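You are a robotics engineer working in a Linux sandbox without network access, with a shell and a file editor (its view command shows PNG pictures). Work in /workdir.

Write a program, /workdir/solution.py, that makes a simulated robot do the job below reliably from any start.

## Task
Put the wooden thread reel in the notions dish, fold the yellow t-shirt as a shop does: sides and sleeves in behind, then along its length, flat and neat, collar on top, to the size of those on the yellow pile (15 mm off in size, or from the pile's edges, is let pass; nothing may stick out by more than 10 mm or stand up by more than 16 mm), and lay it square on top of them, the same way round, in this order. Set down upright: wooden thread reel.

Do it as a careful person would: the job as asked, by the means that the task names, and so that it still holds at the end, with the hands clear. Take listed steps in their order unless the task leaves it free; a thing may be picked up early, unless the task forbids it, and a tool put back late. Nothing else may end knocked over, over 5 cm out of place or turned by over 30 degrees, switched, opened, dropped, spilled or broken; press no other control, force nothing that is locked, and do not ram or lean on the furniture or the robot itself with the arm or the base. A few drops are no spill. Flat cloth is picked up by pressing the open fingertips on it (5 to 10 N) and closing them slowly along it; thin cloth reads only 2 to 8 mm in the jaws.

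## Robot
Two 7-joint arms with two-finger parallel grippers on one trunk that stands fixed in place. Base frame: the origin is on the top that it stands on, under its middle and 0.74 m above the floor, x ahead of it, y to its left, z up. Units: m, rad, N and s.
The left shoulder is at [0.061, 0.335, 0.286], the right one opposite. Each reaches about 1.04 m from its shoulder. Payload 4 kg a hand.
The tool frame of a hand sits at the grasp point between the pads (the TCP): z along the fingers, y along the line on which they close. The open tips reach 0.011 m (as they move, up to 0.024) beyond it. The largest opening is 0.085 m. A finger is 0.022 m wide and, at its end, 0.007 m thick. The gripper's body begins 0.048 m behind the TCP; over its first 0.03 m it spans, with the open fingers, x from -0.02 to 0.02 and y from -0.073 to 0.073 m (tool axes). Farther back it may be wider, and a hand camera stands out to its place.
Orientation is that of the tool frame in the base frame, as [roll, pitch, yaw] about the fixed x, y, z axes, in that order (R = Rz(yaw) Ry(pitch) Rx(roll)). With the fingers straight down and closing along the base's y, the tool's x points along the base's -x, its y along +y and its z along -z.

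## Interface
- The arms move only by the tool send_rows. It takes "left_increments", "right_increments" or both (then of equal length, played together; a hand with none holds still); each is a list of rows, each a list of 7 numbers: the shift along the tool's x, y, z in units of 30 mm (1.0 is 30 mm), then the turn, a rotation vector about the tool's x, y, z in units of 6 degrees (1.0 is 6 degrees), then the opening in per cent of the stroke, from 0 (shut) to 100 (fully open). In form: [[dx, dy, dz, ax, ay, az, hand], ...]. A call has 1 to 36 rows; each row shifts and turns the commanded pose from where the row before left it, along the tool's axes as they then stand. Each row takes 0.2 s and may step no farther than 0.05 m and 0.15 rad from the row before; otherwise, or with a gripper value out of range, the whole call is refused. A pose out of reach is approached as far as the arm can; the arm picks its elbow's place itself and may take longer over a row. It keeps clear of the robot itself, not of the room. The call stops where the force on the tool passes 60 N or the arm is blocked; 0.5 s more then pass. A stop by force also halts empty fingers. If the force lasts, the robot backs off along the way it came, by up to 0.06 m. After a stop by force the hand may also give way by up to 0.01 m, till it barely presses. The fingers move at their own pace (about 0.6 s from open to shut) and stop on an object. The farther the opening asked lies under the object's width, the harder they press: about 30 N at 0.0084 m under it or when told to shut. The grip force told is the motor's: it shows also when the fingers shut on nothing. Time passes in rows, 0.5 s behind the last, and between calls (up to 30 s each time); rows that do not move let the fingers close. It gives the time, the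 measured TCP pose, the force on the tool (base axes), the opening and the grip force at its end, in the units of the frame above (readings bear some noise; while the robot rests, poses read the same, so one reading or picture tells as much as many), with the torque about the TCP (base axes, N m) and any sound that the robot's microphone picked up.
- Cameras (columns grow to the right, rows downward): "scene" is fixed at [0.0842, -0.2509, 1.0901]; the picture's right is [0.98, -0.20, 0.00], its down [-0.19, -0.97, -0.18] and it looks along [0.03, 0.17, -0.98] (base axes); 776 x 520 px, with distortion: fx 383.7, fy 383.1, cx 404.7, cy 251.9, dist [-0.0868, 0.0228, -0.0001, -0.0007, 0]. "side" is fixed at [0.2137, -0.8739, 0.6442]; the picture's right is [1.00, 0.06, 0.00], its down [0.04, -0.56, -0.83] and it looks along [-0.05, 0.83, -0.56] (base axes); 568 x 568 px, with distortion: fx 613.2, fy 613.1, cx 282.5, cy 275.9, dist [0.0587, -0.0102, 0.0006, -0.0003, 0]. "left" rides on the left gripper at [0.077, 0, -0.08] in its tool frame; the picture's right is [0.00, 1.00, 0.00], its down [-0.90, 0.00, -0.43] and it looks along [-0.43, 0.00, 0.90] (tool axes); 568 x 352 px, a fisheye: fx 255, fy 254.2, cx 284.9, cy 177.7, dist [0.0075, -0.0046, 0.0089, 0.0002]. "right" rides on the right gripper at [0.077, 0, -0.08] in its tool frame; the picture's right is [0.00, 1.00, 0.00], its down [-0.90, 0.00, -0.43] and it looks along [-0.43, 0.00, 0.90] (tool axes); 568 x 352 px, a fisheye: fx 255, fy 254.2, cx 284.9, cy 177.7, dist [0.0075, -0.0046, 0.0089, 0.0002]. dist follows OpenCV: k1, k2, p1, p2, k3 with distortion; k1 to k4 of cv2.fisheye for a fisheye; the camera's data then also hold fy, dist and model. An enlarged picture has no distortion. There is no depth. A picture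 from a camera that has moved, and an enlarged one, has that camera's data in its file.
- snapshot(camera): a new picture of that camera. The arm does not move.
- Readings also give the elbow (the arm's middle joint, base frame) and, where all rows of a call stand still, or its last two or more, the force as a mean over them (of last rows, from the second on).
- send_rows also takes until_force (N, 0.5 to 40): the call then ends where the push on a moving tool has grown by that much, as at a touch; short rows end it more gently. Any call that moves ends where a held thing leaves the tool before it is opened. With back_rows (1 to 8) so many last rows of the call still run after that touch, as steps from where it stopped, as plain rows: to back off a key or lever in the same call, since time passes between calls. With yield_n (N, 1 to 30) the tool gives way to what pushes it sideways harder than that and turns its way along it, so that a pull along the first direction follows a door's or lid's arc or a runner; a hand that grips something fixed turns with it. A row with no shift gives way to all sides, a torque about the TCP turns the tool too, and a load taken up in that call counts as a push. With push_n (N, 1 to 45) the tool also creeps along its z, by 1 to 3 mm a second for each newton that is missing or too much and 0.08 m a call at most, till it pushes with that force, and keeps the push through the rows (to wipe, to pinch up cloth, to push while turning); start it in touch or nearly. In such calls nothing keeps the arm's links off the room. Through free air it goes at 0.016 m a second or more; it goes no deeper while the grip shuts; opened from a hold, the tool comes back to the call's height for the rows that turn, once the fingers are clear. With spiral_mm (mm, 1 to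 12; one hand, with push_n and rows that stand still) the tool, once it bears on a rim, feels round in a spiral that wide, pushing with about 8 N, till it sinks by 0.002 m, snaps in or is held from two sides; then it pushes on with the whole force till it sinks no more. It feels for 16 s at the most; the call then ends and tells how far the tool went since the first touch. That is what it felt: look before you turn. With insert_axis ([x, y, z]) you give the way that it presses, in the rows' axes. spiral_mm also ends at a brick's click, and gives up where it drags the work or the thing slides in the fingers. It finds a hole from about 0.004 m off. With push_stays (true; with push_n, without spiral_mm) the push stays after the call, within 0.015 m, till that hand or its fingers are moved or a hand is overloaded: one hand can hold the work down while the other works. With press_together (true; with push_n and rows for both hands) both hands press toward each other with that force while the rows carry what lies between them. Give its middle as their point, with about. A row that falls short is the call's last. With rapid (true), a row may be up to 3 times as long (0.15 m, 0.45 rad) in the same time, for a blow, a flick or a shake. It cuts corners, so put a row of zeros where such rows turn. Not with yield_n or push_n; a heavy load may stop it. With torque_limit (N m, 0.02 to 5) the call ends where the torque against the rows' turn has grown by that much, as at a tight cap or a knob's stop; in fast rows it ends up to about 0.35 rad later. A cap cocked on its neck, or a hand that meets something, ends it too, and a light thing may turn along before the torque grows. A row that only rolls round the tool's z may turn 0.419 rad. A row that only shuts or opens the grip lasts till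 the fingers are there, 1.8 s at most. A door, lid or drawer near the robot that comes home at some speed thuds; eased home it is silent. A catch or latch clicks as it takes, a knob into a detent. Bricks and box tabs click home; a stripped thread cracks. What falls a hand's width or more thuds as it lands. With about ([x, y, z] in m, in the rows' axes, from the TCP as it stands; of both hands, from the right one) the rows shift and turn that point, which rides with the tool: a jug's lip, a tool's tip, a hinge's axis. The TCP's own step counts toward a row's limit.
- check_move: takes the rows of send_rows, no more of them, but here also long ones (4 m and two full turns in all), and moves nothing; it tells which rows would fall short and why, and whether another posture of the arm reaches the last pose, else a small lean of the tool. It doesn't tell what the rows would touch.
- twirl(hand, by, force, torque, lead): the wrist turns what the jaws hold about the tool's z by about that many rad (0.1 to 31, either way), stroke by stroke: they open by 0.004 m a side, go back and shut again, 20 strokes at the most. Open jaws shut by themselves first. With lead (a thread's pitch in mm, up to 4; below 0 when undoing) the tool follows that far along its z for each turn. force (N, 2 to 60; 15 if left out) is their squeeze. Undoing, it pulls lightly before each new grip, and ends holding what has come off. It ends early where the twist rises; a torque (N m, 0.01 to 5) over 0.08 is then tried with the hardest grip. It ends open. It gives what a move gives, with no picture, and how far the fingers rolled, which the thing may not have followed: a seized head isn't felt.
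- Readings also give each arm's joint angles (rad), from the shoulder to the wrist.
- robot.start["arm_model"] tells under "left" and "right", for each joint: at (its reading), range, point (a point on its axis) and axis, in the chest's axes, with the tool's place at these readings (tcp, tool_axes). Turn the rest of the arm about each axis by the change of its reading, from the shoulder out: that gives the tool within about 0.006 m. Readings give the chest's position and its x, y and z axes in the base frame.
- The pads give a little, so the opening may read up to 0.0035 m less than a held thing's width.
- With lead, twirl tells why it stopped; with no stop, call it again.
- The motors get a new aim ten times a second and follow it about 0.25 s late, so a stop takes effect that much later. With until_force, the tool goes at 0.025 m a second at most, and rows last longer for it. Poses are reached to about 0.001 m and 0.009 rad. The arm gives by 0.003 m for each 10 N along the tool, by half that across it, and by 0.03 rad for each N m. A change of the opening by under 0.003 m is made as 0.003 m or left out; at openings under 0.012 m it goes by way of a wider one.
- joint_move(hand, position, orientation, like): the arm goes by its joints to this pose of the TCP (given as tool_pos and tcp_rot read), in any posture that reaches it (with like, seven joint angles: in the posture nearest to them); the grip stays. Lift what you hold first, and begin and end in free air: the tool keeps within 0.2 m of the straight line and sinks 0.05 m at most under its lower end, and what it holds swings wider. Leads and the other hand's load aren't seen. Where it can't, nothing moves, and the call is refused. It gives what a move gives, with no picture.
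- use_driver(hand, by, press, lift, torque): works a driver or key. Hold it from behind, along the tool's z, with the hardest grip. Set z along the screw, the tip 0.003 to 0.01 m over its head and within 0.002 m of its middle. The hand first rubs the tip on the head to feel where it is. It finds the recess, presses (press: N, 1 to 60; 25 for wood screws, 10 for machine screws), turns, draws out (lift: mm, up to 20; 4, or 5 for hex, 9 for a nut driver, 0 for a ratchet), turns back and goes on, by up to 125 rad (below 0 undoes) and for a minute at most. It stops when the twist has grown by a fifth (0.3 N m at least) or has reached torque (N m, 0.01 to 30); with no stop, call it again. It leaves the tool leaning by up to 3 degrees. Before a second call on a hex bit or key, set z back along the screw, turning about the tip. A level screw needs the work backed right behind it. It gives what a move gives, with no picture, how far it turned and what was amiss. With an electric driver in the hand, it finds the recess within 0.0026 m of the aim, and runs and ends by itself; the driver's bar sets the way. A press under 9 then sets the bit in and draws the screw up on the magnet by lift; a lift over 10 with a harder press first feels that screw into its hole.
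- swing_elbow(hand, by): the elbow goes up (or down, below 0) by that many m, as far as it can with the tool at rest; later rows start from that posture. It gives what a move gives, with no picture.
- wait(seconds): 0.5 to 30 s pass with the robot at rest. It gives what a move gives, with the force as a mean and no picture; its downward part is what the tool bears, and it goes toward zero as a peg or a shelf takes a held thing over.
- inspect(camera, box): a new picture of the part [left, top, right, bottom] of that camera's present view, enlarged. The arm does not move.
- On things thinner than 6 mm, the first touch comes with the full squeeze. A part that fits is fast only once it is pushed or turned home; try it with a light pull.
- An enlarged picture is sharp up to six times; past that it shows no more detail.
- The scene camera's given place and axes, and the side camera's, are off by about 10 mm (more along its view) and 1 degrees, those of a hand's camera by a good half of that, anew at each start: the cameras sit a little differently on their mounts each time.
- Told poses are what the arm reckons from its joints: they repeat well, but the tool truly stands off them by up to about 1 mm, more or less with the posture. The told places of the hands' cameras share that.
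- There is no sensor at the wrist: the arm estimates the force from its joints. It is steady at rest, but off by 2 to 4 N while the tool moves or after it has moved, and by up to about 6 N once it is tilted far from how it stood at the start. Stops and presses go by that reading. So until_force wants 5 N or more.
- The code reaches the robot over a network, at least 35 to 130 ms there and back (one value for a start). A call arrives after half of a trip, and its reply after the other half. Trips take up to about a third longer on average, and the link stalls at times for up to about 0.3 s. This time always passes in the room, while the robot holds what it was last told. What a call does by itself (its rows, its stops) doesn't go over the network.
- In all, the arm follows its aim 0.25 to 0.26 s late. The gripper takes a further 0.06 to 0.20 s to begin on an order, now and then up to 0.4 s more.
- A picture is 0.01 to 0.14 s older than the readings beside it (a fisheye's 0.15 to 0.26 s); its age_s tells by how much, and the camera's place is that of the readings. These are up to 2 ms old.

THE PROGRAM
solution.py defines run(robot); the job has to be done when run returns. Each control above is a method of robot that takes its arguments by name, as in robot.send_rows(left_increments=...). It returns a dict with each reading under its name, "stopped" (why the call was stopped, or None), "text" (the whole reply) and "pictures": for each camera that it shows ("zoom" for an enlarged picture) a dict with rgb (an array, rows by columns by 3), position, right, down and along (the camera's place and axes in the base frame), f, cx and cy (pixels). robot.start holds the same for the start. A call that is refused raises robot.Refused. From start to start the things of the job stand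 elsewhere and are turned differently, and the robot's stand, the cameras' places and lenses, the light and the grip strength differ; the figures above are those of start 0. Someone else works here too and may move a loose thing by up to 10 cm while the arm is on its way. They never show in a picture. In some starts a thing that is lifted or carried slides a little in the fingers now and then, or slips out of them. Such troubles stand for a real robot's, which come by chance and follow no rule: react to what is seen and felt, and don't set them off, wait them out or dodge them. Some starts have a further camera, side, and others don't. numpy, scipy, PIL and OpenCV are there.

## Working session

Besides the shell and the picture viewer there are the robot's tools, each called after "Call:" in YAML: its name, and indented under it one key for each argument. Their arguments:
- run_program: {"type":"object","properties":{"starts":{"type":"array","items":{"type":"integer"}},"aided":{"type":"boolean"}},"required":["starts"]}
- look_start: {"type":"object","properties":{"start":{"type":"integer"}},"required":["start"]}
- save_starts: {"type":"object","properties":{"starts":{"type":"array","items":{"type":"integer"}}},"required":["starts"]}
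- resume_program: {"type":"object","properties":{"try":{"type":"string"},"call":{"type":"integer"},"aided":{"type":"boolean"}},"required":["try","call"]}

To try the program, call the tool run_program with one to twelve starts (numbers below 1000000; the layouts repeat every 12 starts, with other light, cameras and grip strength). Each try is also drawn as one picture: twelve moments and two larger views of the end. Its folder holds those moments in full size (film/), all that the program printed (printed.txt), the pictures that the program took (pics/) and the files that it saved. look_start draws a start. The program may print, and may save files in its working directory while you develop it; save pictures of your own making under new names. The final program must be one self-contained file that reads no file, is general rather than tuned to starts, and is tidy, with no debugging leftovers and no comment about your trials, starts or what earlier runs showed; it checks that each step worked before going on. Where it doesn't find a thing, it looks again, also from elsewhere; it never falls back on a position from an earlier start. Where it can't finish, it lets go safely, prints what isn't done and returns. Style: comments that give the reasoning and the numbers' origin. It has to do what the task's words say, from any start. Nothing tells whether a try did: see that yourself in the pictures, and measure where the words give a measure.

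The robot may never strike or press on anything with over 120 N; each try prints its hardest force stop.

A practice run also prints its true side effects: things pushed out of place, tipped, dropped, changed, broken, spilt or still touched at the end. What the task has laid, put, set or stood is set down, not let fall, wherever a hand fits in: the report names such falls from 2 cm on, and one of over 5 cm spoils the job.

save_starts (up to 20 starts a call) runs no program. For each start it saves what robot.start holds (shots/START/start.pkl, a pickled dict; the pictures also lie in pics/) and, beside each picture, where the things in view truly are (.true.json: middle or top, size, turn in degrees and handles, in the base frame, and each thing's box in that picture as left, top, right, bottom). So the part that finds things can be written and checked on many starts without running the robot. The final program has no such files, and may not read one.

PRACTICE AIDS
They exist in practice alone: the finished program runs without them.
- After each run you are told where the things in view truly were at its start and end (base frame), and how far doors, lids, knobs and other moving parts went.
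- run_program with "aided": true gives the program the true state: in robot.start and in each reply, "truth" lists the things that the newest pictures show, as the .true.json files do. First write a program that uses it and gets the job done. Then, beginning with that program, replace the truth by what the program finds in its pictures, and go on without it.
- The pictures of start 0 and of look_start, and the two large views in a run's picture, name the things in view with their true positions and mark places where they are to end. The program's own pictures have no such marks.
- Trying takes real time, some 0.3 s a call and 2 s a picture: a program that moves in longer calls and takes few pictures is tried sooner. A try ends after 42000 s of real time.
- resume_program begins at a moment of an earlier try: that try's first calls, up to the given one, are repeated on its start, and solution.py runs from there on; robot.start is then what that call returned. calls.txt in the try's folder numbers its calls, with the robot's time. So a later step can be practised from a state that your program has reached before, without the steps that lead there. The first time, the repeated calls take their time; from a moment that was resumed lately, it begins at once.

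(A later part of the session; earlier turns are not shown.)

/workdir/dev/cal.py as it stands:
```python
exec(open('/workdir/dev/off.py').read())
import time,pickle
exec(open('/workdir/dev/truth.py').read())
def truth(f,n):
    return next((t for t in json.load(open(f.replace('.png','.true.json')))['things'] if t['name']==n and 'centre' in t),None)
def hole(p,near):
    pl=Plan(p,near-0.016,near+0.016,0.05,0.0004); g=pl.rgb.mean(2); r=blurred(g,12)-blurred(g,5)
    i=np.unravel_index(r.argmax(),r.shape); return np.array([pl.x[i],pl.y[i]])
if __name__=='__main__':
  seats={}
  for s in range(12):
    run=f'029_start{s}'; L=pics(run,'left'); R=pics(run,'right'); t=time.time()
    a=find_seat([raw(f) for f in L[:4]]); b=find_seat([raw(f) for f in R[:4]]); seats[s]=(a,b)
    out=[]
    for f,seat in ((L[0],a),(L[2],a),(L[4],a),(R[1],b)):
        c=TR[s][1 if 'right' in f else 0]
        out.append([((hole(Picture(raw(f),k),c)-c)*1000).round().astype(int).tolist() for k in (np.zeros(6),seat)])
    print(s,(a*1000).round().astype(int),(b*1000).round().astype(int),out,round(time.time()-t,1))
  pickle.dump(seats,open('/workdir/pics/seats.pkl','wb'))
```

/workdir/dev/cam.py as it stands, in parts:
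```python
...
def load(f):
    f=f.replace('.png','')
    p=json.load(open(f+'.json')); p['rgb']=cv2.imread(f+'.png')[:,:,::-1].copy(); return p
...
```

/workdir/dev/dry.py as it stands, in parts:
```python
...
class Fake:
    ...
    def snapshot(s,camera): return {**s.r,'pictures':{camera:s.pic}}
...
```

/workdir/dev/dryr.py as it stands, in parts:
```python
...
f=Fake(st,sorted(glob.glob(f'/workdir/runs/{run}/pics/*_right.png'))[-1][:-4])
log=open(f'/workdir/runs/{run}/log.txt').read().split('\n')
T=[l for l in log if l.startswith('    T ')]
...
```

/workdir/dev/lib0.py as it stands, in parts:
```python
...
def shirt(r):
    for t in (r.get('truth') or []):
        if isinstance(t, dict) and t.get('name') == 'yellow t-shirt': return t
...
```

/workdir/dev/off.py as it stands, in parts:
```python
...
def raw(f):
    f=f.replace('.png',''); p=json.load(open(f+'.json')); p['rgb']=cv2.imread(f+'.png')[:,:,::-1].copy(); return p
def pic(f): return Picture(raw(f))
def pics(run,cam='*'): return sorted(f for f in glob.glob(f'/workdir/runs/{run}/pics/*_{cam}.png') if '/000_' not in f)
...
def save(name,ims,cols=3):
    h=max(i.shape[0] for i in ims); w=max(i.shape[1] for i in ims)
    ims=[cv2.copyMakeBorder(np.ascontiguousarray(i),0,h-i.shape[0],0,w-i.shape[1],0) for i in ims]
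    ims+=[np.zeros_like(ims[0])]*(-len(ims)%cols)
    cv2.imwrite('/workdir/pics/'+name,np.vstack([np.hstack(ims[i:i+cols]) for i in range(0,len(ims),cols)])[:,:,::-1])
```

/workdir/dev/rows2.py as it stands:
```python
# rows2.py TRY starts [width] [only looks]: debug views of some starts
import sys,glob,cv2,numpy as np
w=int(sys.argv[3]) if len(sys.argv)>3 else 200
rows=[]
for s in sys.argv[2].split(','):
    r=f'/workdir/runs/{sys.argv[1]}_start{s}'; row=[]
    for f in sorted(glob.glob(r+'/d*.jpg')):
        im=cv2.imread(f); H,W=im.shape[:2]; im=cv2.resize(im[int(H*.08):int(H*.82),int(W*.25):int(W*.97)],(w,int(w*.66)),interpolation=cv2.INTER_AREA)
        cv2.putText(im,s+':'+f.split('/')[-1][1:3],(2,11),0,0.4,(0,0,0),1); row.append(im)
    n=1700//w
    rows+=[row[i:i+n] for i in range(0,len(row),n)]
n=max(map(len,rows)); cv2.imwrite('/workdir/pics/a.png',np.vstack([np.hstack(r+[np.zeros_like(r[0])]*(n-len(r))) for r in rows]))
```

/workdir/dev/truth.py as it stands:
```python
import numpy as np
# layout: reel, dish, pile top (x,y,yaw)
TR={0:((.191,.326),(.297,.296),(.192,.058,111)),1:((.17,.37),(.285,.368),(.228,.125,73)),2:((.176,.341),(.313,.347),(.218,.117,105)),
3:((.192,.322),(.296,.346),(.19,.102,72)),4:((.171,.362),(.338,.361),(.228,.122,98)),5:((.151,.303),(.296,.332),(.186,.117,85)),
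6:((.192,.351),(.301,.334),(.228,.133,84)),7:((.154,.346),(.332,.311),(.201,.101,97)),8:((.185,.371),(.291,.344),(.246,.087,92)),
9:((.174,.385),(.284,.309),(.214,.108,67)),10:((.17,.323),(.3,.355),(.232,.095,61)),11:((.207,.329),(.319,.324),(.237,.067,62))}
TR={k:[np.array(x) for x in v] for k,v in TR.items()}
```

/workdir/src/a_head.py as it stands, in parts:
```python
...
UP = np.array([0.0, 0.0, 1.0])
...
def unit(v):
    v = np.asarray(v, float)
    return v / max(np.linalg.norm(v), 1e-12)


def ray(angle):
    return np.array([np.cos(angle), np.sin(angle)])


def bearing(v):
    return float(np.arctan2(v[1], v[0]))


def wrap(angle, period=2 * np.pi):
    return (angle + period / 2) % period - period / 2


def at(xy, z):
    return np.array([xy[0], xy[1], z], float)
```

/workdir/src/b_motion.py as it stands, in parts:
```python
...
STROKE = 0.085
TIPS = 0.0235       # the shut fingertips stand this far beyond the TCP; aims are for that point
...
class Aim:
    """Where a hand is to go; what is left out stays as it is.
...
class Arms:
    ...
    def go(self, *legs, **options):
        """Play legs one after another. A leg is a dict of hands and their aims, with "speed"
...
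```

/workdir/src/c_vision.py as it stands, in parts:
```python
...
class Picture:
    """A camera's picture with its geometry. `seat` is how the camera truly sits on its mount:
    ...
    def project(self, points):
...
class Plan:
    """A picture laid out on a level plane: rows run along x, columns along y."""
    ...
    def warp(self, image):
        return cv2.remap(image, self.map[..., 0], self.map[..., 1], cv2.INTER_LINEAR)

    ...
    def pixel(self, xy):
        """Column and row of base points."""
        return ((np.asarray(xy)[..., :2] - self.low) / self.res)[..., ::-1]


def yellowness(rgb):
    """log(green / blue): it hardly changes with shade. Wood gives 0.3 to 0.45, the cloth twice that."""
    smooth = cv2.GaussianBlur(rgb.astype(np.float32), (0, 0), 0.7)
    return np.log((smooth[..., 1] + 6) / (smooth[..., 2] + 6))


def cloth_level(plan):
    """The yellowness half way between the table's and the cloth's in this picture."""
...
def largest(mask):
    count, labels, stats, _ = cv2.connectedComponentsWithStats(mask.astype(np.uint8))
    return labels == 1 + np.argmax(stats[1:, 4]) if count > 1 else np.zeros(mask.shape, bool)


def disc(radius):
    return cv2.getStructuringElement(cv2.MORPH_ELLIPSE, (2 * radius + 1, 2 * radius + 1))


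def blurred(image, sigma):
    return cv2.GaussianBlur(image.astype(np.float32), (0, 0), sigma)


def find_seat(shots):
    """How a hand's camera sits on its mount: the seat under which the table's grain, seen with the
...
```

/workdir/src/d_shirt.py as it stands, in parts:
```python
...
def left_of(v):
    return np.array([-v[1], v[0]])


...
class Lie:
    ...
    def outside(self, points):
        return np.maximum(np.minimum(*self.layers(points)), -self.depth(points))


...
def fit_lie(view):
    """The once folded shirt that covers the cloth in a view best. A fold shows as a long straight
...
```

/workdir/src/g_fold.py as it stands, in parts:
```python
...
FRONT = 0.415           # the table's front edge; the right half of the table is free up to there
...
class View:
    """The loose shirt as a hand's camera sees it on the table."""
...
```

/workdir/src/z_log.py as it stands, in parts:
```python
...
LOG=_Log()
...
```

View /workdir/pics/a.png

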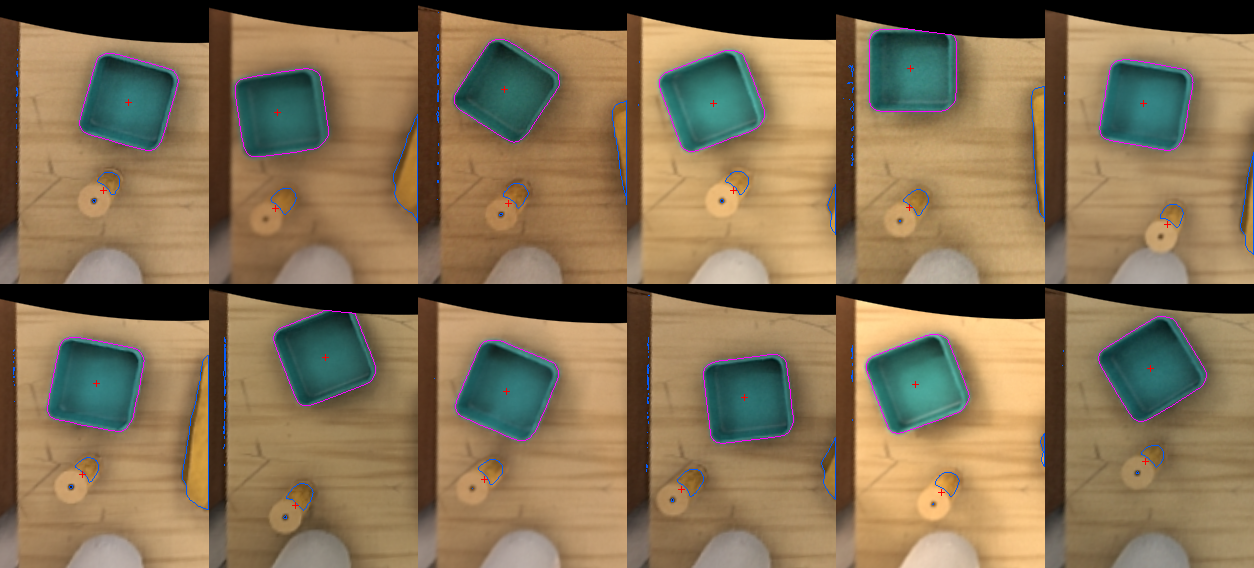

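```bash
cd /workdir; cat > src/e_scene.py <<'E'


# --------------------------------------------------------------------------------------------
# The things on the table
# --------------------------------------------------------------------------------------------

TABLE_LOW, TABLE_HIGH = (-0.05, -0.66), (0.415, 0.43)       # the part of the top that is searched
REEL_RADIUS, REEL_HEIGHT = 0.018, 0.05
DISH_WIDTH, DISH_RIM, DISH_FLOOR = 0.10, 0.028, 0.004


class Pile:
    """The top shirt of the pile: its middle, the way from its fold to its collar, and its size."""
    WIDTH, LENGTH, TOP = 0.18, 0.199, 0.041
    PRINT = np.array([0.002, -0.0604])      # where the white print sits on it, across and up

    def __init__(self, middle, to_collar):
        self.middle, self.up = np.array(middle, float), unit(to_collar)
        self.across = -left_of(self.up)

    def place(self, own):
        return self.middle + np.asarray(own, float) @ np.array([self.across, self.up])

    def own(self, points):
        return (points - self.middle) @ np.array([self.across, self.up]).T

    def rim(self, margin=0.0):
        corners = self.place(np.array([(1, 1), (-1, 1), (-1, -1), (1, -1)]) * [self.WIDTH / 2 + margin, self.LENGTH / 2 + margin])
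        return np.linspace(corners, np.roll(corners, -1, 0), 20, endpoint=False).reshape(-1, 2)

    def box(self, margin):
        return np.array([at(p, z) for p in self.rim(margin) for z in (0, self.TOP)])


def garments(picture):
    """The pixels that show yellow cloth, with its print, and those of the print's white alone."""
    tint = yellowness(picture.rgb)
    level = cloth_level(Plan(picture, TABLE_LOW, TABLE_HIGH, 0.02, 0.003))
    yellow = cv2.morphologyEx((tint > level).astype(np.uint8), cv2.MORPH_OPEN, disc(1)) > 0
    white = (tint < 0.35 * level) & (picture.rgb.min(2) > 0.6 * np.median(picture.rgb[yellow][:, 0])) if yellow.any() else yellow
    return yellow, white


def spot_pile(picture):
    """The pile, roughly: a white print with a yellow rectangle of the right size about it."""
    yellow, white = garments(picture)
    plan = Plan(picture, TABLE_LOW, TABLE_HIGH, Pile.TOP, 0.002)
    yellow, white = (plan.warp(m.astype(np.uint8) * 255) > 127 for m in (yellow, white))
    cloth = (yellow | white).astype(np.float32)
    best = 0.0, None
    for blob in blobs(white, 0.001 / plan.res ** 2, 0.004 / plan.res ** 2):
        for angle in np.radians(np.arange(0, 360, 3)):
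            pile = Pile(plan.points(blob).mean(0), ray(angle))
            pile.middle = pile.place(-Pile.PRINT)
            inside, around = (plan.sample(m, pile.rim(margin)).mean() for m, margin in ((cloth, -0.022), (yellow, 0.012)))
            if inside > 0.85 and inside - 0.5 * around > best[0]:
                best = inside - 0.5 * around, pile
    return best[1] if best[0] > 0.7 else None


def measure_pile(pictures, rough):
    """The pile's top shirt. What is cloth in all pictures at that shirt's level gives its sides
    without the shirt beneath; its ends are rounded, so the print gives its place along them."""
    prints, common = [], True
    for picture in pictures:
        yellow, white = garments(picture)
        plan = Plan(picture, rough.middle - 0.16, rough.middle + 0.16, Pile.TOP - 0.001, 0.001)
        near = np.hypot(*(np.dstack([plan.x, plan.y]) - rough.place(Pile.PRINT)).T).T < 0.05
        white = largest((plan.warp(white.astype(np.uint8) * 255) > 127) & near)
        if white.sum() < 800:
            return None
        prints.append(plan.points(white).mean(0))
        plan = Plan(picture, rough.middle - 0.16, rough.middle + 0.16, Pile.TOP - 0.010, 0.001)
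        common = common & (plan.warp(yellow.astype(np.uint8) * 255) > 127)
    cloth, pile = plan.points(largest(common)), rough
    for _ in range(3):
        own, heights = pile.own(cloth), np.arange(-0.07, 0.061, 0.005)
        rows = [own[(np.abs(own[:, 1] - h) < 0.0025) & (np.abs(own[:, 0]) < 0.11), 0] for h in heights]
        if min(map(len, rows)) < 100:
            return None
        slope, offset = np.polyfit(heights, [(row.min() + row.max()) / 2 for row in rows], 1)
        pile = Pile(pile.place((offset, pile.own(np.mean(prints, 0))[1] - Pile.PRINT[1])), pile.up + slope * pile.across)
    return pile if np.linalg.norm(pile.own(np.mean(prints, 0)) - Pile.PRINT) < 0.008 else None


def find_dish(picture):
    """The middle of the teal dish, if all of it is in view."""
    plan = Plan(picture, TABLE_LOW, np.add(TABLE_HIGH, 0.04), DISH_RIM * 0.7, 0.0015)
    smooth = blurred(plan.rgb, 0.7)
    teal = (smooth[..., 1] > 1.15 * smooth[..., 0] + 3) & (smooth[..., 2] > 1.1 * smooth[..., 0] + 3)
    points = plan.points(largest(cv2.morphologyEx(teal.astype(np.uint8), cv2.MORPH_OPEN, disc(1))))
    if len(points) < 1000:
        return None
    middle, size, _ = cv2.minAreaRect(points.astype(np.float32))
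    return np.array(middle, float) if 0.9 * DISH_WIDTH < min(size) and max(size) < 1.35 * DISH_WIDTH else None


def find_reel(picture, floor=0.0):
    """Where the reel stands upright: a dark hole in an even wooden disc at the reel's height,
    with yellow thread under it on the side toward the camera. It wants a slanting view."""
    tint, level = yellowness(picture.rgb), cloth_level(Plan(picture, TABLE_LOW, TABLE_HIGH, 0.02, 0.003))
    plan = Plan(picture, TABLE_LOW, TABLE_HIGH, floor + REEL_HEIGHT, 0.001)
    light, top_tint = np.log(plan.rgb.mean(2) + 5), plan.warp(tint)
    hole = blurred(light, 7) - blurred(light, 2)
    peaks = (hole == cv2.dilate(hole, disc(6))) & (hole > 0.06) & (blurred(top_tint, 7) > 0.15)
    circle = ray(np.linspace(0, 2 * np.pi, 24, endpoint=False)).T
    best = 0.0, None
    for point, depth in zip(plan.points(peaks), hole[peaks]):
        ring, toward = point + 0.011 * circle, unit(picture.place[:2] - point)
        even = plan.sample(light, ring).std() < 0.08 and 0.15 < np.median(plan.sample(top_tint, ring)) < level
        thread = [at(point + 0.014 * toward + 0.006 * s * left_of(toward), floor + z) for s in (-1, 0, 1) for z in (0.012, 0.02, 0.028)]
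        pixels = picture.project(thread).astype(np.float32)[None]
        if even and (cv2.remap(tint, pixels, None, cv2.INTER_LINEAR) > level).mean() > 0.5 and depth > best[0]:
            best = depth, point
    return best[1]


class Eyes:
    """The hands' cameras."""

    def __init__(self, robot, arms):
        self.robot, self.arms = robot, arms
        self.seats = {hand: np.zeros(6) for hand in (arms.left, arms.right)}

    def take(self, hand):
        reply = self.robot.snapshot(camera=hand.name)
        LOG.seen(reply)  #DEV
        return Picture(reply["pictures"][hand.name], self.seats[hand])

    def aim(self, target, heading, distance=0.33, slant=0.25):
        """The aim from which a hand's camera looks at a point, between picture's middle and fingers."""
        level = at(ray(heading), 0)
        x, z = np.cos(slant) * level - np.sin(slant) * UP, -np.sin(slant) * level - np.cos(slant) * UP
        camera = target - distance * unit(z - 0.17 * x)
        return Aim(camera - 0.077 * x + (0.08 + TIPS) * z, heading, STROKE, -slant * ray(heading))

    def tour(self, hand, aims):
        pictures = []
        for aim in aims:
            self.arms.go({hand: aim})
            pictures.append(self.take(hand))
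        return pictures

    def calibrate(self, hand, pictures):
        """Find the camera's seat from these pictures, and give them back corrected."""
        self.seats[hand] = find_seat([picture.data for picture in pictures])
        return [Picture(picture.data, self.seats[hand]) for picture in pictures]
E
python3 - <<'E'
s=open('/workdir/src/c_vision.py').read()
s=s.replace('''        return ((np.asarray(xy)[..., :2] - self.low) / self.res)[..., ::-1]
''','''        return ((np.asarray(xy)[..., :2] - self.low) / self.res)[..., ::-1]

    def sample(self, layer, xy):
        return cv2.remap(layer.astype(np.float32), self.pixel(xy).astype(np.float32)[None], None, cv2.INTER_LINEAR)[0]
''')
s=s.replace('''def disc(radius):''','''def blobs(mask, least, most):
    count, labels, stats, _ = cv2.connectedComponentsWithStats(mask.astype(np.uint8))
    return [labels == i for i in range(1, count) if least < stats[i, 4] < most]


def disc(radius):''')
open('/workdir/src/c_vision.py','w').write(s)
E
cat > /tmp/t.py <<'E'
exec(open('/workdir/dev/cal.py').read().split("if __name__")[0])
seats=pickle.load(open('/workdir/pics/seats.pkl','rb'))
mm=lambda a,b: None if a is None else ((a-b)*1000).round().astype(int).tolist()
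for s in range(12):
    run=f'029_start{s}'; m=TR[s][2][:2]; T=Pile(m,ray(np.radians(TR[s][2][2]+90)))
    L=[Picture(raw(f),seats[s][0]) for f in pics(run,'left')]; R=[Picture(raw(f),seats[s][1]) for f in pics(run,'right')]
    err=lambda p: None if p is None else [*(T.own(p.middle)*1000).round().astype(int).tolist(),round(float(np.degrees(wrap(bearing(p.up)-bearing(T.up)))),1)]
    t=time.time(); r=spot_pile(L[0]); t1=time.time()-t
    print(s,'pile',err(r),err(spot_pile(R[0])),err(measure_pile(R[1:4],r)),'dish',[mm(find_dish(L[i]),TR[s][1]) for i in (0,2,6,7)],'reel',[mm(find_reel(L[i]),TR[s][0]) for i in (0,1,2,4)],mm(find_reel(L[8],0.004),TR[s][1]),round(t1,1),round(time.time()-t,1))
E
python3 /tmp/t.py
```

```text
0 pile [7, -2, -6.0] [-13, -1, 9.0] [2, 0, 0.5] dish [[0, 1], [1, -1], None, [-2, 0]] reel [[1, 1], [2, 2], [2, 1], [0, 0]] [1, -2] 0.1 1.0
1 pile [7, 1, -4.0] [-8, -3, 5.0] [3, 0, 0.1] dish [[-2, -3], [-3, -5], None, [-3, 0]] reel [[2, -2], [2, -7], [53, -557], [0, 0]] [1, 1] 0.1 0.8
2 pile [5, 0, -3.0] [-13, 1, 6.0] [1, 1, -0.3] dish [[-2, -1], [-2, -5], None, [-3, -1]] reel [[1, -2], [1, -6], [2, -5], [4, 0]] [2, -1] 0.1 0.9
3 pile [5, -5, -3.0] [-13, -4, 9.0] [2, 1, -0.6] dish [[3, 4], [5, 7], None, [0, 3]] reel [[0, 3], [-1, 4], [0, 7], [0, 0]] [2, 0] 0.1 0.9
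4 pile [8, -1, -5.0] [-12, -1, 7.0] [2, 0, 0.4] dish [[-1, 0], [-2, -2], None, [-2, -1]] reel [[-1, -1], [-2, 0], [-1, -1], [-1, 0]] [-1, 1] 0.1 0.9
5 pile [5, 0, -1.0] [-9, -4, 8.0] [4, -1, -0.4] dish [[-2, -1], [-4, -6], None, [-1, -4]] reel [[1, 0], [0, -4], [1, -4], [1, -2]] [1, -1] 0.1 0.9
6 pile [9, -3, -6.0] [-12, -1, 6.0] [1, 1, -0.0] dish [[-2, 3], [-2, 3], None, [-1, 0]] reel [[-2, 2], [-56, -248], [-2, 3], [2, 1]] [2, 1] 0.1 0.9
7 pile [10, -4, -7.0] [-13, 0, 8.0] [3, 1, -0.2] dish [[2, 2], [3, 0], None, [3, 1]] reel [[2, 1], [2, -4], [2, -1], [4, 0]] [3, 2] 0.1 0.9
8 pile [10, -1, -8.0] [-8, -2, 4.0] [3, -1, 0.2] dish [[1, 1], [0, 0], None, [-3, -1]] reel [[3, 0], [4, -3], [-109, -617], [1, 1]] [1, 1] 0.1 0.9
9 pile [3, 2, -1.0] [-9, -6, 5.0] [1, -2, -1.0] dish [[-3, -3], [-3, -8], [-6, -2], [-2, -1]] reel [[2, -4], [2, -9], [1, -9], [3, 0]] [3, -2] 0.1 0.9
10 pile [11, -1, -10.0] [-7, -6, 2.0] [2, 0, -1.1] dish [[0, -1], [0, -1], None, [-3, 1]] reel [[1, 0], [2, -2], [0, 0], [-1, 0]] [0, 0] 0.0 0.8
11 pile [6, -1, -5.0] [-7, -4, 4.0] [3, 1, -1.1] dish [[-1, -1], [2, -3], None, [-2, 0]] reel [[-1, -1], [-1, -1], [0, 0], [0, 0]] [3, -1] 0.1 0.9
```

```bash
cd /workdir; python3 - <<'E'
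s=open('/workdir/src/e_scene.py').read()
s=s.replace('''        pixels = picture.project(thread).astype(np.float32)[None]
        if even and (cv2.remap(tint, pixels, None, cv2.INTER_LINEAR) > level).mean() > 0.5 and depth > best[0]:''','''        beside = [at(point + 0.026 * s * left_of(toward), floor + z) for s in (-1, 1) for z in (0.012, 0.028)]
        if even and yellow(thread) > 0.5 and yellow(beside) < 0.3 and depth > best[0]:''')
s=s.replace('''    circle = ray(np.linspace(0, 2 * np.pi, 24, endpoint=False)).T
    best = 0.0, None
''','''    circle = ray(np.linspace(0, 2 * np.pi, 24, endpoint=False)).T

    def yellow(points):
        return (cv2.remap(tint, picture.project(points).astype(np.float32)[None], None, cv2.INTER_LINEAR) > level).mean()

    best = 0.0, None
''')
s=s.replace('''        slope, offset = np.polyfit(heights, [(row.min() + row.max()) / 2 for row in rows], 1)
        pile = Pile(pile.place((offset, pile.own(np.mean(prints, 0))[1] - Pile.PRINT[1])), pile.up + slope * pile.across)
    return pile if np.linalg.norm(pile.own(np.mean(prints, 0)) - Pile.PRINT) < 0.008 else None''','''        slope, offset = np.polyfit(heights, [(row.min() + row.max()) / 2 for row in rows], 1)
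        pile = Pile(np.mean(prints, 0), pile.up + slope * pile.across)
        pile.middle = pile.place(-Pile.PRINT)
    return pile if abs(offset) < 0.008 else None''')
s=s.replace('''gives its sides
    without the shirt beneath; its ends are rounded, so the print gives its place along them."""''','''gives its sides
    without the shirt beneath, and so its turn; its edges are rounded, so the print gives its place."""''')
open('/workdir/src/e_scene.py','w').write(s)
E
python3 /tmp/t.py | cut -c1-220; for s in 6 9 4; do grep -h "STEP\|^lie" runs/022_start$s/log.txt | awk '/^lie/{printf "[%.3f %s] ", $2, substr($4,1,22); next} {printf "%s; ", $2}' | sed 's/(np.float64(//g' ; echo; done;  python3 dev/rows2.py 022 6,9 210
```

```text
0 pile [7, -2, -6.0] [-13, -1, 9.0] [0, 0, 0.5] dish [[0, 1], [1, -1], None, [-2, 0]] reel [[1, 1], [2, 2], [2, 1], [0, 0]] [1, -2] 0.1 1.0
1 pile [7, 1, -4.0] [-8, -3, 5.0] [1, 0, 0.1] dish [[-2, -3], [-3, -5], None, [-3, 0]] reel [[2, -2], [2, -7], [1, -5], [0, 0]] [1, 1] 0.1 0.8
2 pile [5, 0, -3.0] [-13, 1, 6.0] [-1, 1, -0.3] dish [[-2, -1], [-2, -5], None, [-3, -1]] reel [[1, -2], [1, -6], [2, -5], [4, 0]] [2, -1] 0.1 1.0
3 pile [5, -5, -3.0] [-13, -4, 9.0] [1, 1, -0.6] dish [[3, 4], [5, 7], None, [0, 3]] reel [[0, 3], [-1, 4], [0, 7], [0, 0]] [2, 0] 0.1 0.8
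4 pile [8, -1, -5.0] [-12, -1, 7.0] [0, 0, 0.5] dish [[-1, 0], [-2, -2], None, [-2, -1]] reel [[-1, -1], [-2, 0], [-1, -1], [-1, 0]] [-1, 1] 0.1 0.9
5 pile [5, 0, -1.0] [-9, -4, 8.0] [3, -1, -0.4] dish [[-2, -1], [-4, -6], None, [-1, -4]] reel [[1, 0], [0, -4], [1, -4], [1, -2]] [1, -1] 0.1 0.8
6 pile [9, -3, -6.0] [-12, -1, 6.0] [-1, 1, -0.0] dish [[-2, 3], [-2, 3], None, [-1, 0]] reel [[-2, 2], [-3, 1], [-2, 3], [2, 1]] [2, 1] 0.1 0.9
7 pile [10, -4, -7.0] [-13, 0, 8.0] [1, 1, -0.2] dish [[2, 2], [3, 0], None, [3, 1]] reel [[2, 1], [2, -4], [2, -1], [4, 0]] [3, 2] 0.1 0.8
8 pile [10, -1, -8.0] [-8, -2, 4.0] [1, -1, 0.2] dish [[1, 1], [0, 0], None, [-3, -1]] reel [[3, 0], [4, -3], [1, 0], [1, 1]] [1, 1] 0.1 0.8
9 pile [3, 2, -1.0] [-9, -6, 5.0] [1, -2, -1.0] dish [[-3, -3], [-3, -8], [-6, -2], [-2, -1]] reel [[2, -4], [2, -9], [1, -9], [3, 0]] [3, -2] 0.1 0.8
10 pile [11, -1, -10.0] [-7, -6, 2.0] [1, 0, -1.1] dish [[0, -1], [0, -1], None, [-3, 1]] reel [[1, 0], [2, -2], [0, 0], [-1, 0]] [0, 0] 0.0 0.8
11 pile [6, -1, -5.0] [-7, -4, 4.0] [2, 1, -1.1] dish [[-1, -1], [2, -3], None, [-2, 0]] reel [[-1, -1], [-1, -1], [0, 0], [0, 0]] [3, -1] 0.1 0.8
[0.027 None] trail; [0.034 None] trail; across; [0.035 None] trail; MISHAP; [0.035 None] trail; across; [0.046 None] trail; across; [0.046 None] trail; across; [0.053 0.73508230] trail; across; [0.045 None] trail; across; [0.059 0.85212375] trail; across; [0.082 0.95809935] trail; across; [0.054 0.80076004] trail; across; [0.054 0.82176052] trail; across; [0.060 0.81155778] trail; across; [0.057 0.75061973] trail; across; END; 
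[0.028 None] trail; [0.038 None] trail; across; [0.085 0.84142640] trail; across; [0.066 0.91490433] trail; across; [0.058 0.81349003] trail; across; [0.071 0.90528319] trail; across; MISHAP; [0.041 None] trail; across; [0.083 0.89665032] side; [0.083 0.86771037] crease; [0.071 0.91522917] side; [0.081 0.88018054] crease; [0.069 0.90922693] trail; across; [0.060 0.83753213] trail; across; MISHAP; [0.038 None] trail; across; END; 
[0.028 None] trail; [0.039 None] trail; across; MISHAP; [0.046 None] trail; across; [0.086 0.90491036] trail; across; [0.079 0.95475113] side; [0.087 0.84985096] crease; [0.098 0.96767083] crease; [0.093 0.95737327] far; length; pile; 
```

View /workdir/pics/a.png

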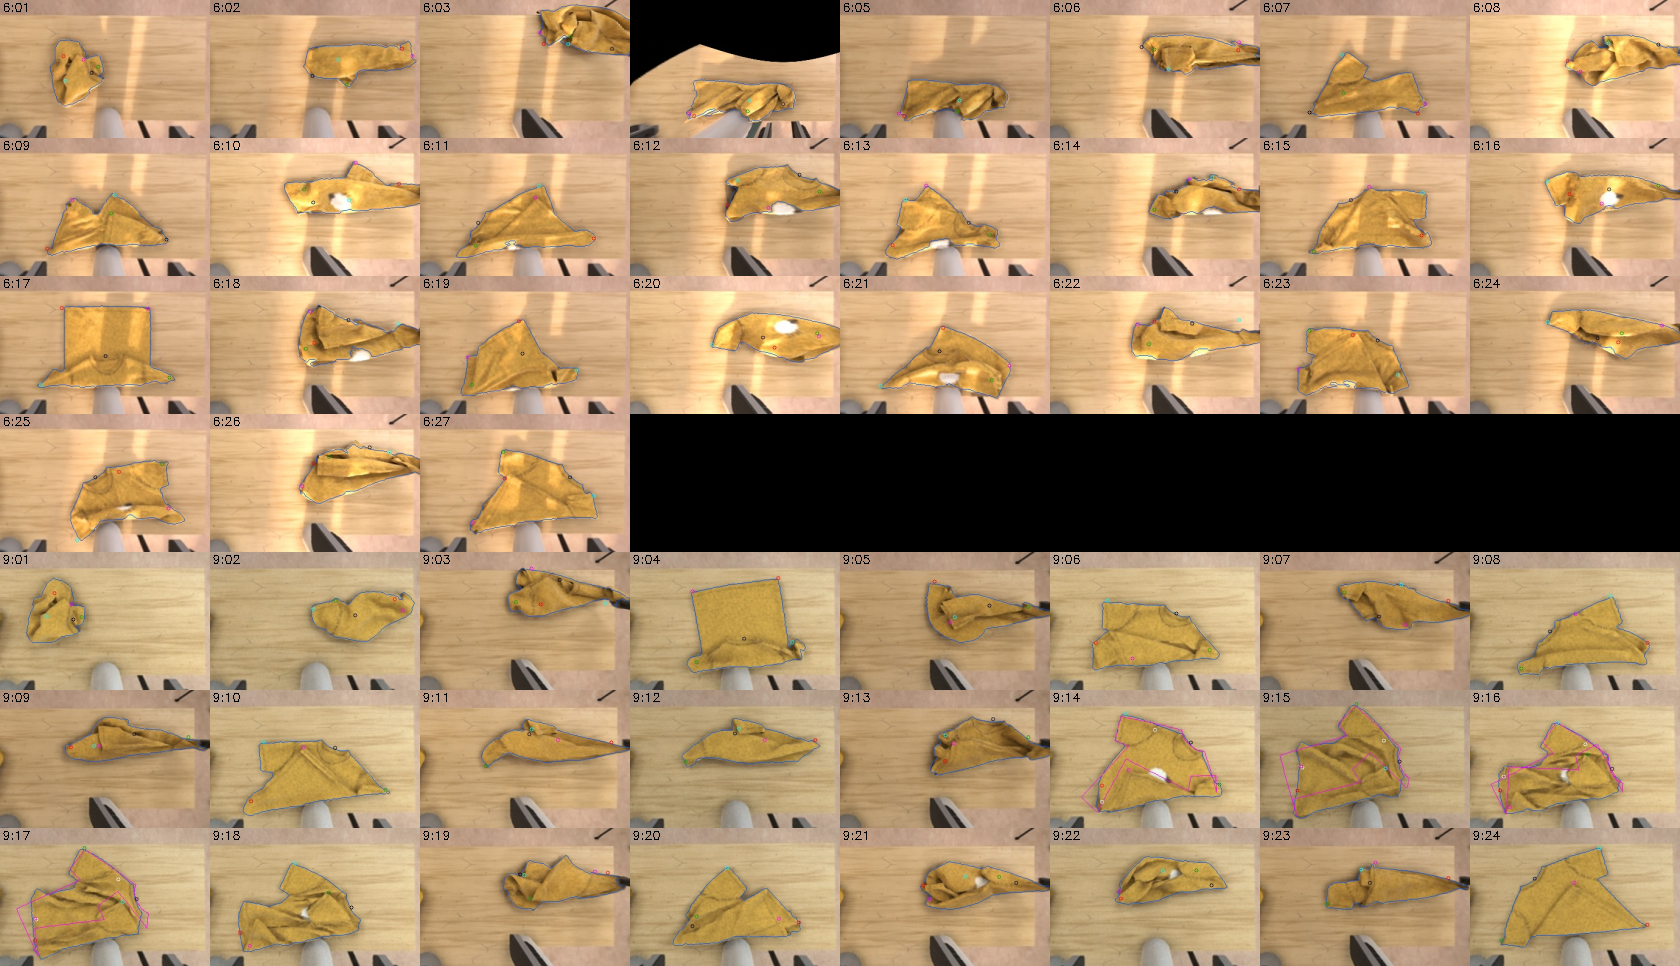

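```bash
cd /workdir; cat > dev/fits.py <<'E'
# fits.py TRY : fit_lie on all standard looks against truth
exec(open('/workdir/dev/off.py').read()); exec(open('/workdir/dev/truth.py').read())
import re,ast,pickle
def looks(run):
    s=int(run.split('start')[1])%12; pile=Pile(TR[s][2][:2],ray(np.radians(TR[s][2][2]+90)))
    T=[l for l in open(f'/workdir/runs/{run}/log.txt') if l.startswith('    T [')]
    F=[f for f in pics(run) if 'zoom' not in f]
    for f,l in zip(F,T):
        c=ast.literal_eval(l[6:l.index(' neck')]); n=ast.literal_eval(l[l.index('neck')+5:l.index(' open')])
        yield f,pile,np.array(c+[n])[:,:2],float(l.split('open')[1].split()[0])
OWN=np.array([(0.137,-0.39),(-0.137,-0.39),(-0.228,-0.105),(0.228,-0.105),(0,-0.018)])
def err(lie,t): return min((np.linalg.norm(lie.place(OWN*[s,1])-t,axis=1) for s in (1,-1)),key=np.sum)
if __name__=='__main__':
  out=[]
  for r in sorted(glob.glob(f'/workdir/runs/{sys.argv[1]}_*')):
    run=r.split('/')[-1]
    for f,pile,t,op in looks(run):
        p=pic(f)
        if 'right' not in f or np.linalg.norm(p.place-(0.377,-0.31,0.44))>0.02: continue
        v=View(p,pile)
        if v.area<0.05 or (v.area<0.075 and op>0 and np.linalg.norm(t[0]-t[1])<0.12 and np.linalg.norm(t[2]-t[3])<0.15): continue
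        lie=fit_lie(v); e=err(lie,t); d=np.abs(lie.outside(v.outline))
        out.append((lie.match,run[4:],f.split('/')[-1][:3],round(v.area,3),op,(e*1000).round().astype(int).tolist(),round(np.percentile(d,90)*1000),round(d.max()*1000),round(np.degrees(wrap(bearing(lie.up))))))
  for o in sorted(out): print(f'{o[0]:.3f}',*o[1:])
E
python3 dev/fits.py 022
```

```text
0.735 start6 101 0.053 0.46 [4, 58, 107, 21, 14] 31 47 53
0.751 start6 217 0.057 0.48 [41, 90, 19, 88, 12] 30 60 38
0.792 start7 083 0.062 0.5 [95, 259, 89, 56, 75] 29 45 152
0.801 start6 169 0.054 0.45 [18, 64, 131, 40, 45] 32 45 -154
0.812 start6 201 0.06 0.51 [45, 43, 10, 93, 9] 27 39 -31
0.813 start9 077 0.058 0.47 [30, 64, 57, 17, 10] 20 39 46
0.822 start6 185 0.054 0.46 [23, 47, 126, 7, 29] 20 33 14
0.822 start1 057 0.058 0.49 [35, 22, 58, 77, 47] 21 35 51
0.831 start1 084 0.077 0.67 [19, 41, 121, 19, 53] 30 43 -85
0.838 start9 180 0.06 0.49 [54, 117, 95, 11, 21] 20 34 80
0.840 start7 037 0.087 0.7 [7, 395, 137, 387, 93] 29 57 95
0.841 start9 037 0.085 0.68 [398, 7, 429, 155, 75] 24 42 -83
0.850 start4 089 0.087 0.73 [67, 24, 16, 40, 17] 26 38 -77
0.852 start1 075 0.059 0.5 [30, 60, 8, 80, 1] 20 36 -42
0.852 start6 136 0.059 0.51 [96, 25, 33, 15, 8] 19 64 28
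0.858 start11 037 0.08 0.65 [19, 10, 38, 131, 77] 31 47 -96
0.864 start7 169 0.064 0.52 [14, 18, 141, 92, 15] 18 42 63
0.865 start1 037 0.064 0.55 [15, 8, 67, 17, 29] 17 38 -67
0.868 start9 137 0.083 0.68 [34, 79, 6, 72, 10] 23 52 -74
0.873 start7 101 0.062 0.51 [13, 15, 61, 75, 56] 21 29 133
0.880 start9 154 0.081 0.66 [40, 70, 3, 38, 9] 22 39 -66
0.897 start9 129 0.083 0.68 [78, 38, 34, 18, 7] 12 37 -43
0.905 start4 061 0.086 0.71 [88, 44, 11, 19, 5] 16 41 46
0.905 start9 095 0.071 0.58 [32, 23, 37, 19, 7] 13 26 -24
0.906 start7 152 0.064 0.5 [19, 39, 25, 5, 9] 13 18 -150
0.910 start2 036 0.077 0.62 [0, 19, 13, 118, 52] 14 27 -94
0.915 start9 057 0.066 0.54 [57, 207, 41, 21, 3] 10 30 -29
0.921 start6 234 0.068 0.57 [43, 39, 9, 24, 4] 10 17 -43
0.928 start9 213 0.087 0.72 [11, 4, 9, 10, 2] 10 22 46
0.930 start7 136 0.066 0.54 [16, 13, 18, 18, 29] 9 26 133
0.933 start7 057 0.085 0.68 [9, 7, 13, 54, 11] 11 21 -170
0.934 start7 075 0.086 0.69 [18, 4, 41, 28, 19] 9 14 -179
0.949 start1 093 0.088 0.76 [10, 48, 13, 38, 5] 8 19 -79
0.952 start7 192 0.089 0.71 [8, 10, 26, 13, 9] 7 14 -95
0.954 start11 047 0.094 0.79 [3, 9, 32, 15, 3] 7 22 -76
0.955 start4 080 0.079 0.66 [6, 27, 24, 12, 9] 6 12 -39
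0.957 start4 109 0.093 0.76 [18, 1, 10, 21, 8] 6 9 -80
0.958 start6 153 0.082 0.69 [14, 8, 22, 11, 9] 7 13 180
0.959 start2 056 0.094 0.77 [16, 3, 8, 13, 4] 7 10 -80
0.964 start7 199 0.094 0.76 [8, 8, 16, 25, 10] 6 9 -80
0.966 start11 058 0.093 0.76 [11, 5, 11, 22, 6] 5 13 -78
0.967 start2 046 0.094 0.76 [7, 12, 13, 12, 1] 5 15 -79
0.968 start4 099 0.098 0.8 [6, 21, 29, 8, 4] 5 8 -84
```

```bash
cd /workdir; cat > /tmp/t.py <<'E'
exec(open('/workdir/dev/fits.py').read().split("if __name__")[0])
ims=[]
for s in (0,1,7,9):
    f,pile,t,op=next(looks(f'022_start{s}')); p=pic(f); v=View(p,pile); m=v.cloth.mean(0)
    pl=Plan(p,m-0.14,m+0.14,0.005,0.0007); im=pl.rgb.copy()
    for q,col in zip(t,[(255,0,0),(255,0,255),(0,160,0),(0,255,255),(0,0,0)]): cv2.circle(im,tuple(int(round(x)) for x in pl.pixel(q)),4,col,2)
    ims.append(im[::-1,::-1])
save('a.png',ims,4)
E
python3 /tmp/t.py
```

```text
(no output)
```

View /workdir/pics/a.png

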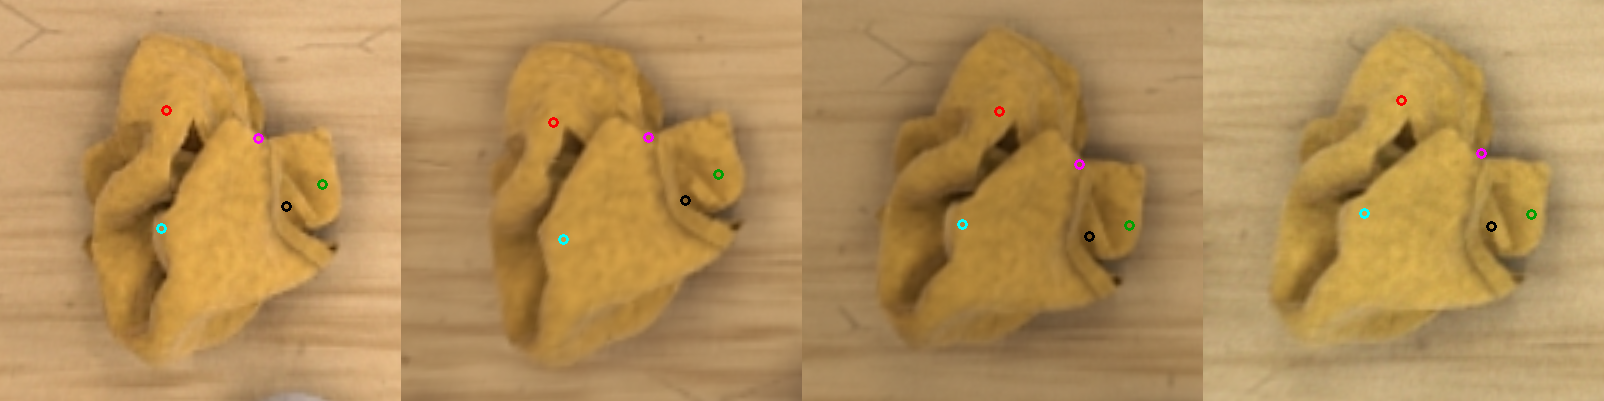

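```bash
cd /workdir; python3 - <<'E'
import glob,re,collections
D=collections.defaultdict(list)
for f in sorted(glob.glob('runs/022_*/log.txt')):
    step=None; prev={}
    for l in open(f):
        if l.startswith('STEP'): step=l.split()[1]
        m=re.match(r'    ([LR]) \[.*, (-?[\d.]+)\] F.* gap (-?[\d.]+) gf',l)
        if m:
            h,z,g=m[1],float(m[2]),float(m[3])
            if prev.get(h,0)>25 and g<15 and z<0.04: D[step,h].append(g)
            prev[h]=g
for k,v in D.items(): print(k,sorted(v))
E
cat > /tmp/t.py <<'E'
exec(open('/workdir/dev/fits.py').read().split("if __name__")[0])
from scipy.spatial import cKDTree
out=[]
for r in sorted(glob.glob(f'/workdir/runs/022_*')):
    run=r.split('/')[-1]
    for f,pile,t,op in looks(run):
        p=pic(f)
        if 'right' not in f or np.linalg.norm(p.place-(0.377,-0.31,0.44))>0.02: continue
        v=View(p,pile)
        if v.area<0.05 or (v.area<0.075 and op>0 and np.linalg.norm(t[0]-t[1])<0.12 and np.linalg.norm(t[2]-t[3])<0.15): continue
        lie=fit_lie(v); tree=cKDTree(v.outline); o=[]
        for s in (1,-1):
            P=lie.place(np.array([(0.137,-0.39),(0.137,-0.35),(0.09,-0.39),(0.127,-0.042),(0.09,-0.021),(0.185,-0.078)])*[s,1]); d=tree.query(P)[0]*(P[:,0]<FRONT)
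            o.append(f'{(d*1000).round().astype(int).tolist()} H{min(np.linalg.norm(t[:2]-P[0],axis=1))*1000:.0f} b{np.degrees(bearing(P[0]-P[3])):.0f}')
        out.append((lie.match,run[9:],f.split('/')[-1][:3],*o))
for o in sorted(out): print(f'{o[0]:.2f}',*o[1:])
E
python3 /tmp/t.py | tr -d ','
```

```text
('trail', 'R') [1.2, 1.5, 1.5, 1.6, 1.6, 2.4, 2.9, 2.9, 3.2, 3.2, 3.2, 3.2, 3.3, 3.3, 3.5, 3.5, 3.5, 3.5, 3.5, 3.5, 3.5, 3.5, 4.0, 4.0, 4.1, 4.1, 4.3, 4.3, 4.3, 4.3, 4.3, 4.4, 4.4, 4.4, 4.5, 4.6, 4.8, 5.1, 5.1, 5.5, 5.6, 5.6, 5.9, 5.9, 6.1, 6.5, 6.5, 6.7, 6.7]
('across', 'L') [2.3, 3.2, 3.2, 3.2, 3.5, 3.5, 3.5, 3.5, 3.6, 4.0, 4.0, 4.0, 4.1, 4.1, 4.1, 4.1, 4.3, 4.8, 4.8, 4.8, 4.8, 4.9, 4.9, 4.9, 4.9, 4.9, 5.1, 5.3, 5.5, 5.9, 6.0, 6.0, 6.4, 6.5, 6.5, 6.7, 7.2, 7.6, 8.4]
('side', 'L') [2.4, 2.4, 4.1, 6.4]
('side', 'R') [3.5, 4.3, 5.1, 5.3]
('crease', 'L') [3.6, 4.0, 4.1, 4.1, 4.1, 4.4, 4.4, 4.7, 4.7, 5.2]
('crease', 'R') [3.5, 3.5, 3.6, 4.0, 4.0, 4.1, 4.1, 4.7, 5.5, 6.8]
('far', 'L') [2.3, 2.3, 2.4, 2.4, 2.5]
('far', 'R') [2.0, 2.3, 2.3, 2.4, 2.7]
('length', 'L') [2.0, 2.3, 2.4, 6.5, 8.1]
('length', 'R') [2.0, 2.0, 2.7, 3.1, 3.5]
('pile', 'L') [2.0, 6.5, 6.5, 7.3, 8.1]
('pile', 'R') [6.8, 7.3, 7.6, 8.4, 8.5]
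0.74 6 101 [9 1 9 24 30 18] H4 b-118 [28 10 8 12 19 40] H58 b-44
0.75 6 217 [72 34 38 5 5 2] H90 b-117 [22 11 4 11 12 38] H41 b-43
0.79 7 083 [49 71 26 31 13 58] H203 b-106 [101 76 66 5 6 4] H95 b-34
0.80 6 169 [64 43 35 10 6 35] H64 b113 [5 2 2 31 32 1] H18 b45
0.81 6 201 [28 4 4 27 20 34] H45 b50 [45 18 31 3 7 0] H43 b124
0.81 9 077 [20 13 4 12 19 3] H30 b-118 [24 5 18 9 20 12] H64 b-44
0.82 6 185 [41 9 28 8 8 25] H47 b-111 [17 4 12 13 13 8] H23 b-42
0.82 1 057 [12 7 16 8 13 3] H22 b-121 [5 21 14 9 2 15] H35 b-47
0.83 1 084 [28 2 16 15 25 64] H41 b109 [13 2 3 17 31 10] H19 b93
0.84 9 180 [48 27 11 5 6 4] H54 b-98 [43 7 25 11 13 15] H117 b-68
0.84 7 037 [7 3 1 31 74 33] H7 b-78 [1 1 17 4 32 53] H267 b-86
0.84 9 037 [1 3 8 6 38 51] H268 b97 [8 4 5 27 67 36] H7 b90
0.85 4 089 [26 12 10 12 32 28] H67 b94 [29 16 5 4 15 11] H24 b101
0.85 1 075 [6 10 6 8 8 30] H30 b57 [42 16 11 5 8 4] H60 b131
0.85 6 136 [50 37 5 4 6 3] H96 b-117 [31 13 14 3 4 16] H25 b-43
0.86 11 037 [8 5 5 50 11 62] H19 b118 [6 2 3 33 40 17] H10 b82
0.86 7 169 [5 12 8 14 9 7] H18 b-111 [7 5 5 13 1 39] H14 b-49
0.87 1 037 [15 8 6 10 18 7] H15 b69 [9 4 4 15 48 29] H8 b112
0.87 9 137 [9 28 9 19 14 54] H34 b102 [56 16 50 1 6 7] H79 b104
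0.87 7 101 [11 7 2 3 6 25] H13 b-46 [17 4 19 11 16 10] H15 b-114
0.88 9 154 [6 45 7 2 27 27] H31 b95 [49 12 34 3 4 4] H70 b112
0.90 9 129 [30 70 39 2 8 16] H38 b79 [53 31 17 4 7 6] H78 b135
0.90 4 061 [46 39 15 0 3 2] H88 b-133 [68 107 54 8 9 1] H44 b-76
0.91 9 095 [7 35 41 8 4 10] H23 b68 [6 7 1 5 8 3] H32 b142
0.91 7 152 [19 4 5 8 10 3] H39 b119 [15 12 13 3 8 20] H19 b46
0.91 2 036 [3 7 1 46 18 46] H0 b109 [10 1 3 10 20 2] H19 b84
0.91 9 057 [25 5 11 1 5 8] H207 b56 [43 16 10 6 11 2] H57 b130
0.92 6 234 [33 52 7 6 7 6] H43 b63 [21 7 7 5 8 2] H39 b135
0.93 9 213 [4 5 11 4 8 2] H11 b-132 [85 109 57 5 2 12] H4 b-65
0.93 7 136 [1 29 1 2 12 3] H16 b-45 [8 17 4 9 19 4] H13 b-119
0.93 7 057 [4 12 2 42 80 12] H9 b19 [5 5 2 3 32 16] H7 b10
0.93 7 075 [3 8 3 7 38 7] H4 b-0 [5 10 3 33 74 3] H18 b-9
0.95 1 093 [6 35 2 25 7 57] H10 b98 [29 6 5 8 15 4] H48 b100
0.95 7 192 [6 30 12 55 20 94] H10 b104 [3 1 3 1 6 9] H8 b84
0.95 11 047 [8 46 2 4 17 52] H9 b94 [31 2 2 1 3 4] H3 b103
0.95 4 080 [60 83 31 3 2 5] H27 b66 [1 9 4 3 5 1] H6 b137
0.96 4 109 [8 42 4 35 3 64] H18 b99 [3 3 4 4 2 9] H1 b98
0.96 6 153 [4 5 2 9 44 4] H14 b1 [6 5 2 20 58 8] H8 b-5
0.96 2 056 [11 41 5 33 3 62] H16 b97 [7 4 1 3 4 9] H3 b99
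0.96 7 199 [5 41 5 30 2 61] H8 b96 [3 5 2 3 6 5] H8 b98
0.97 11 058 [6 43 5 28 2 58] H11 b97 [20 2 1 2 6 9] H5 b100
0.97 2 046 [3 40 4 14 2 58] H12 b96 [2 3 1 5 11 2] H7 b99
0.97 4 099 [6 30 4 33 1 72] H21 b101 [2 0 2 1 5 6] H6 b94
```

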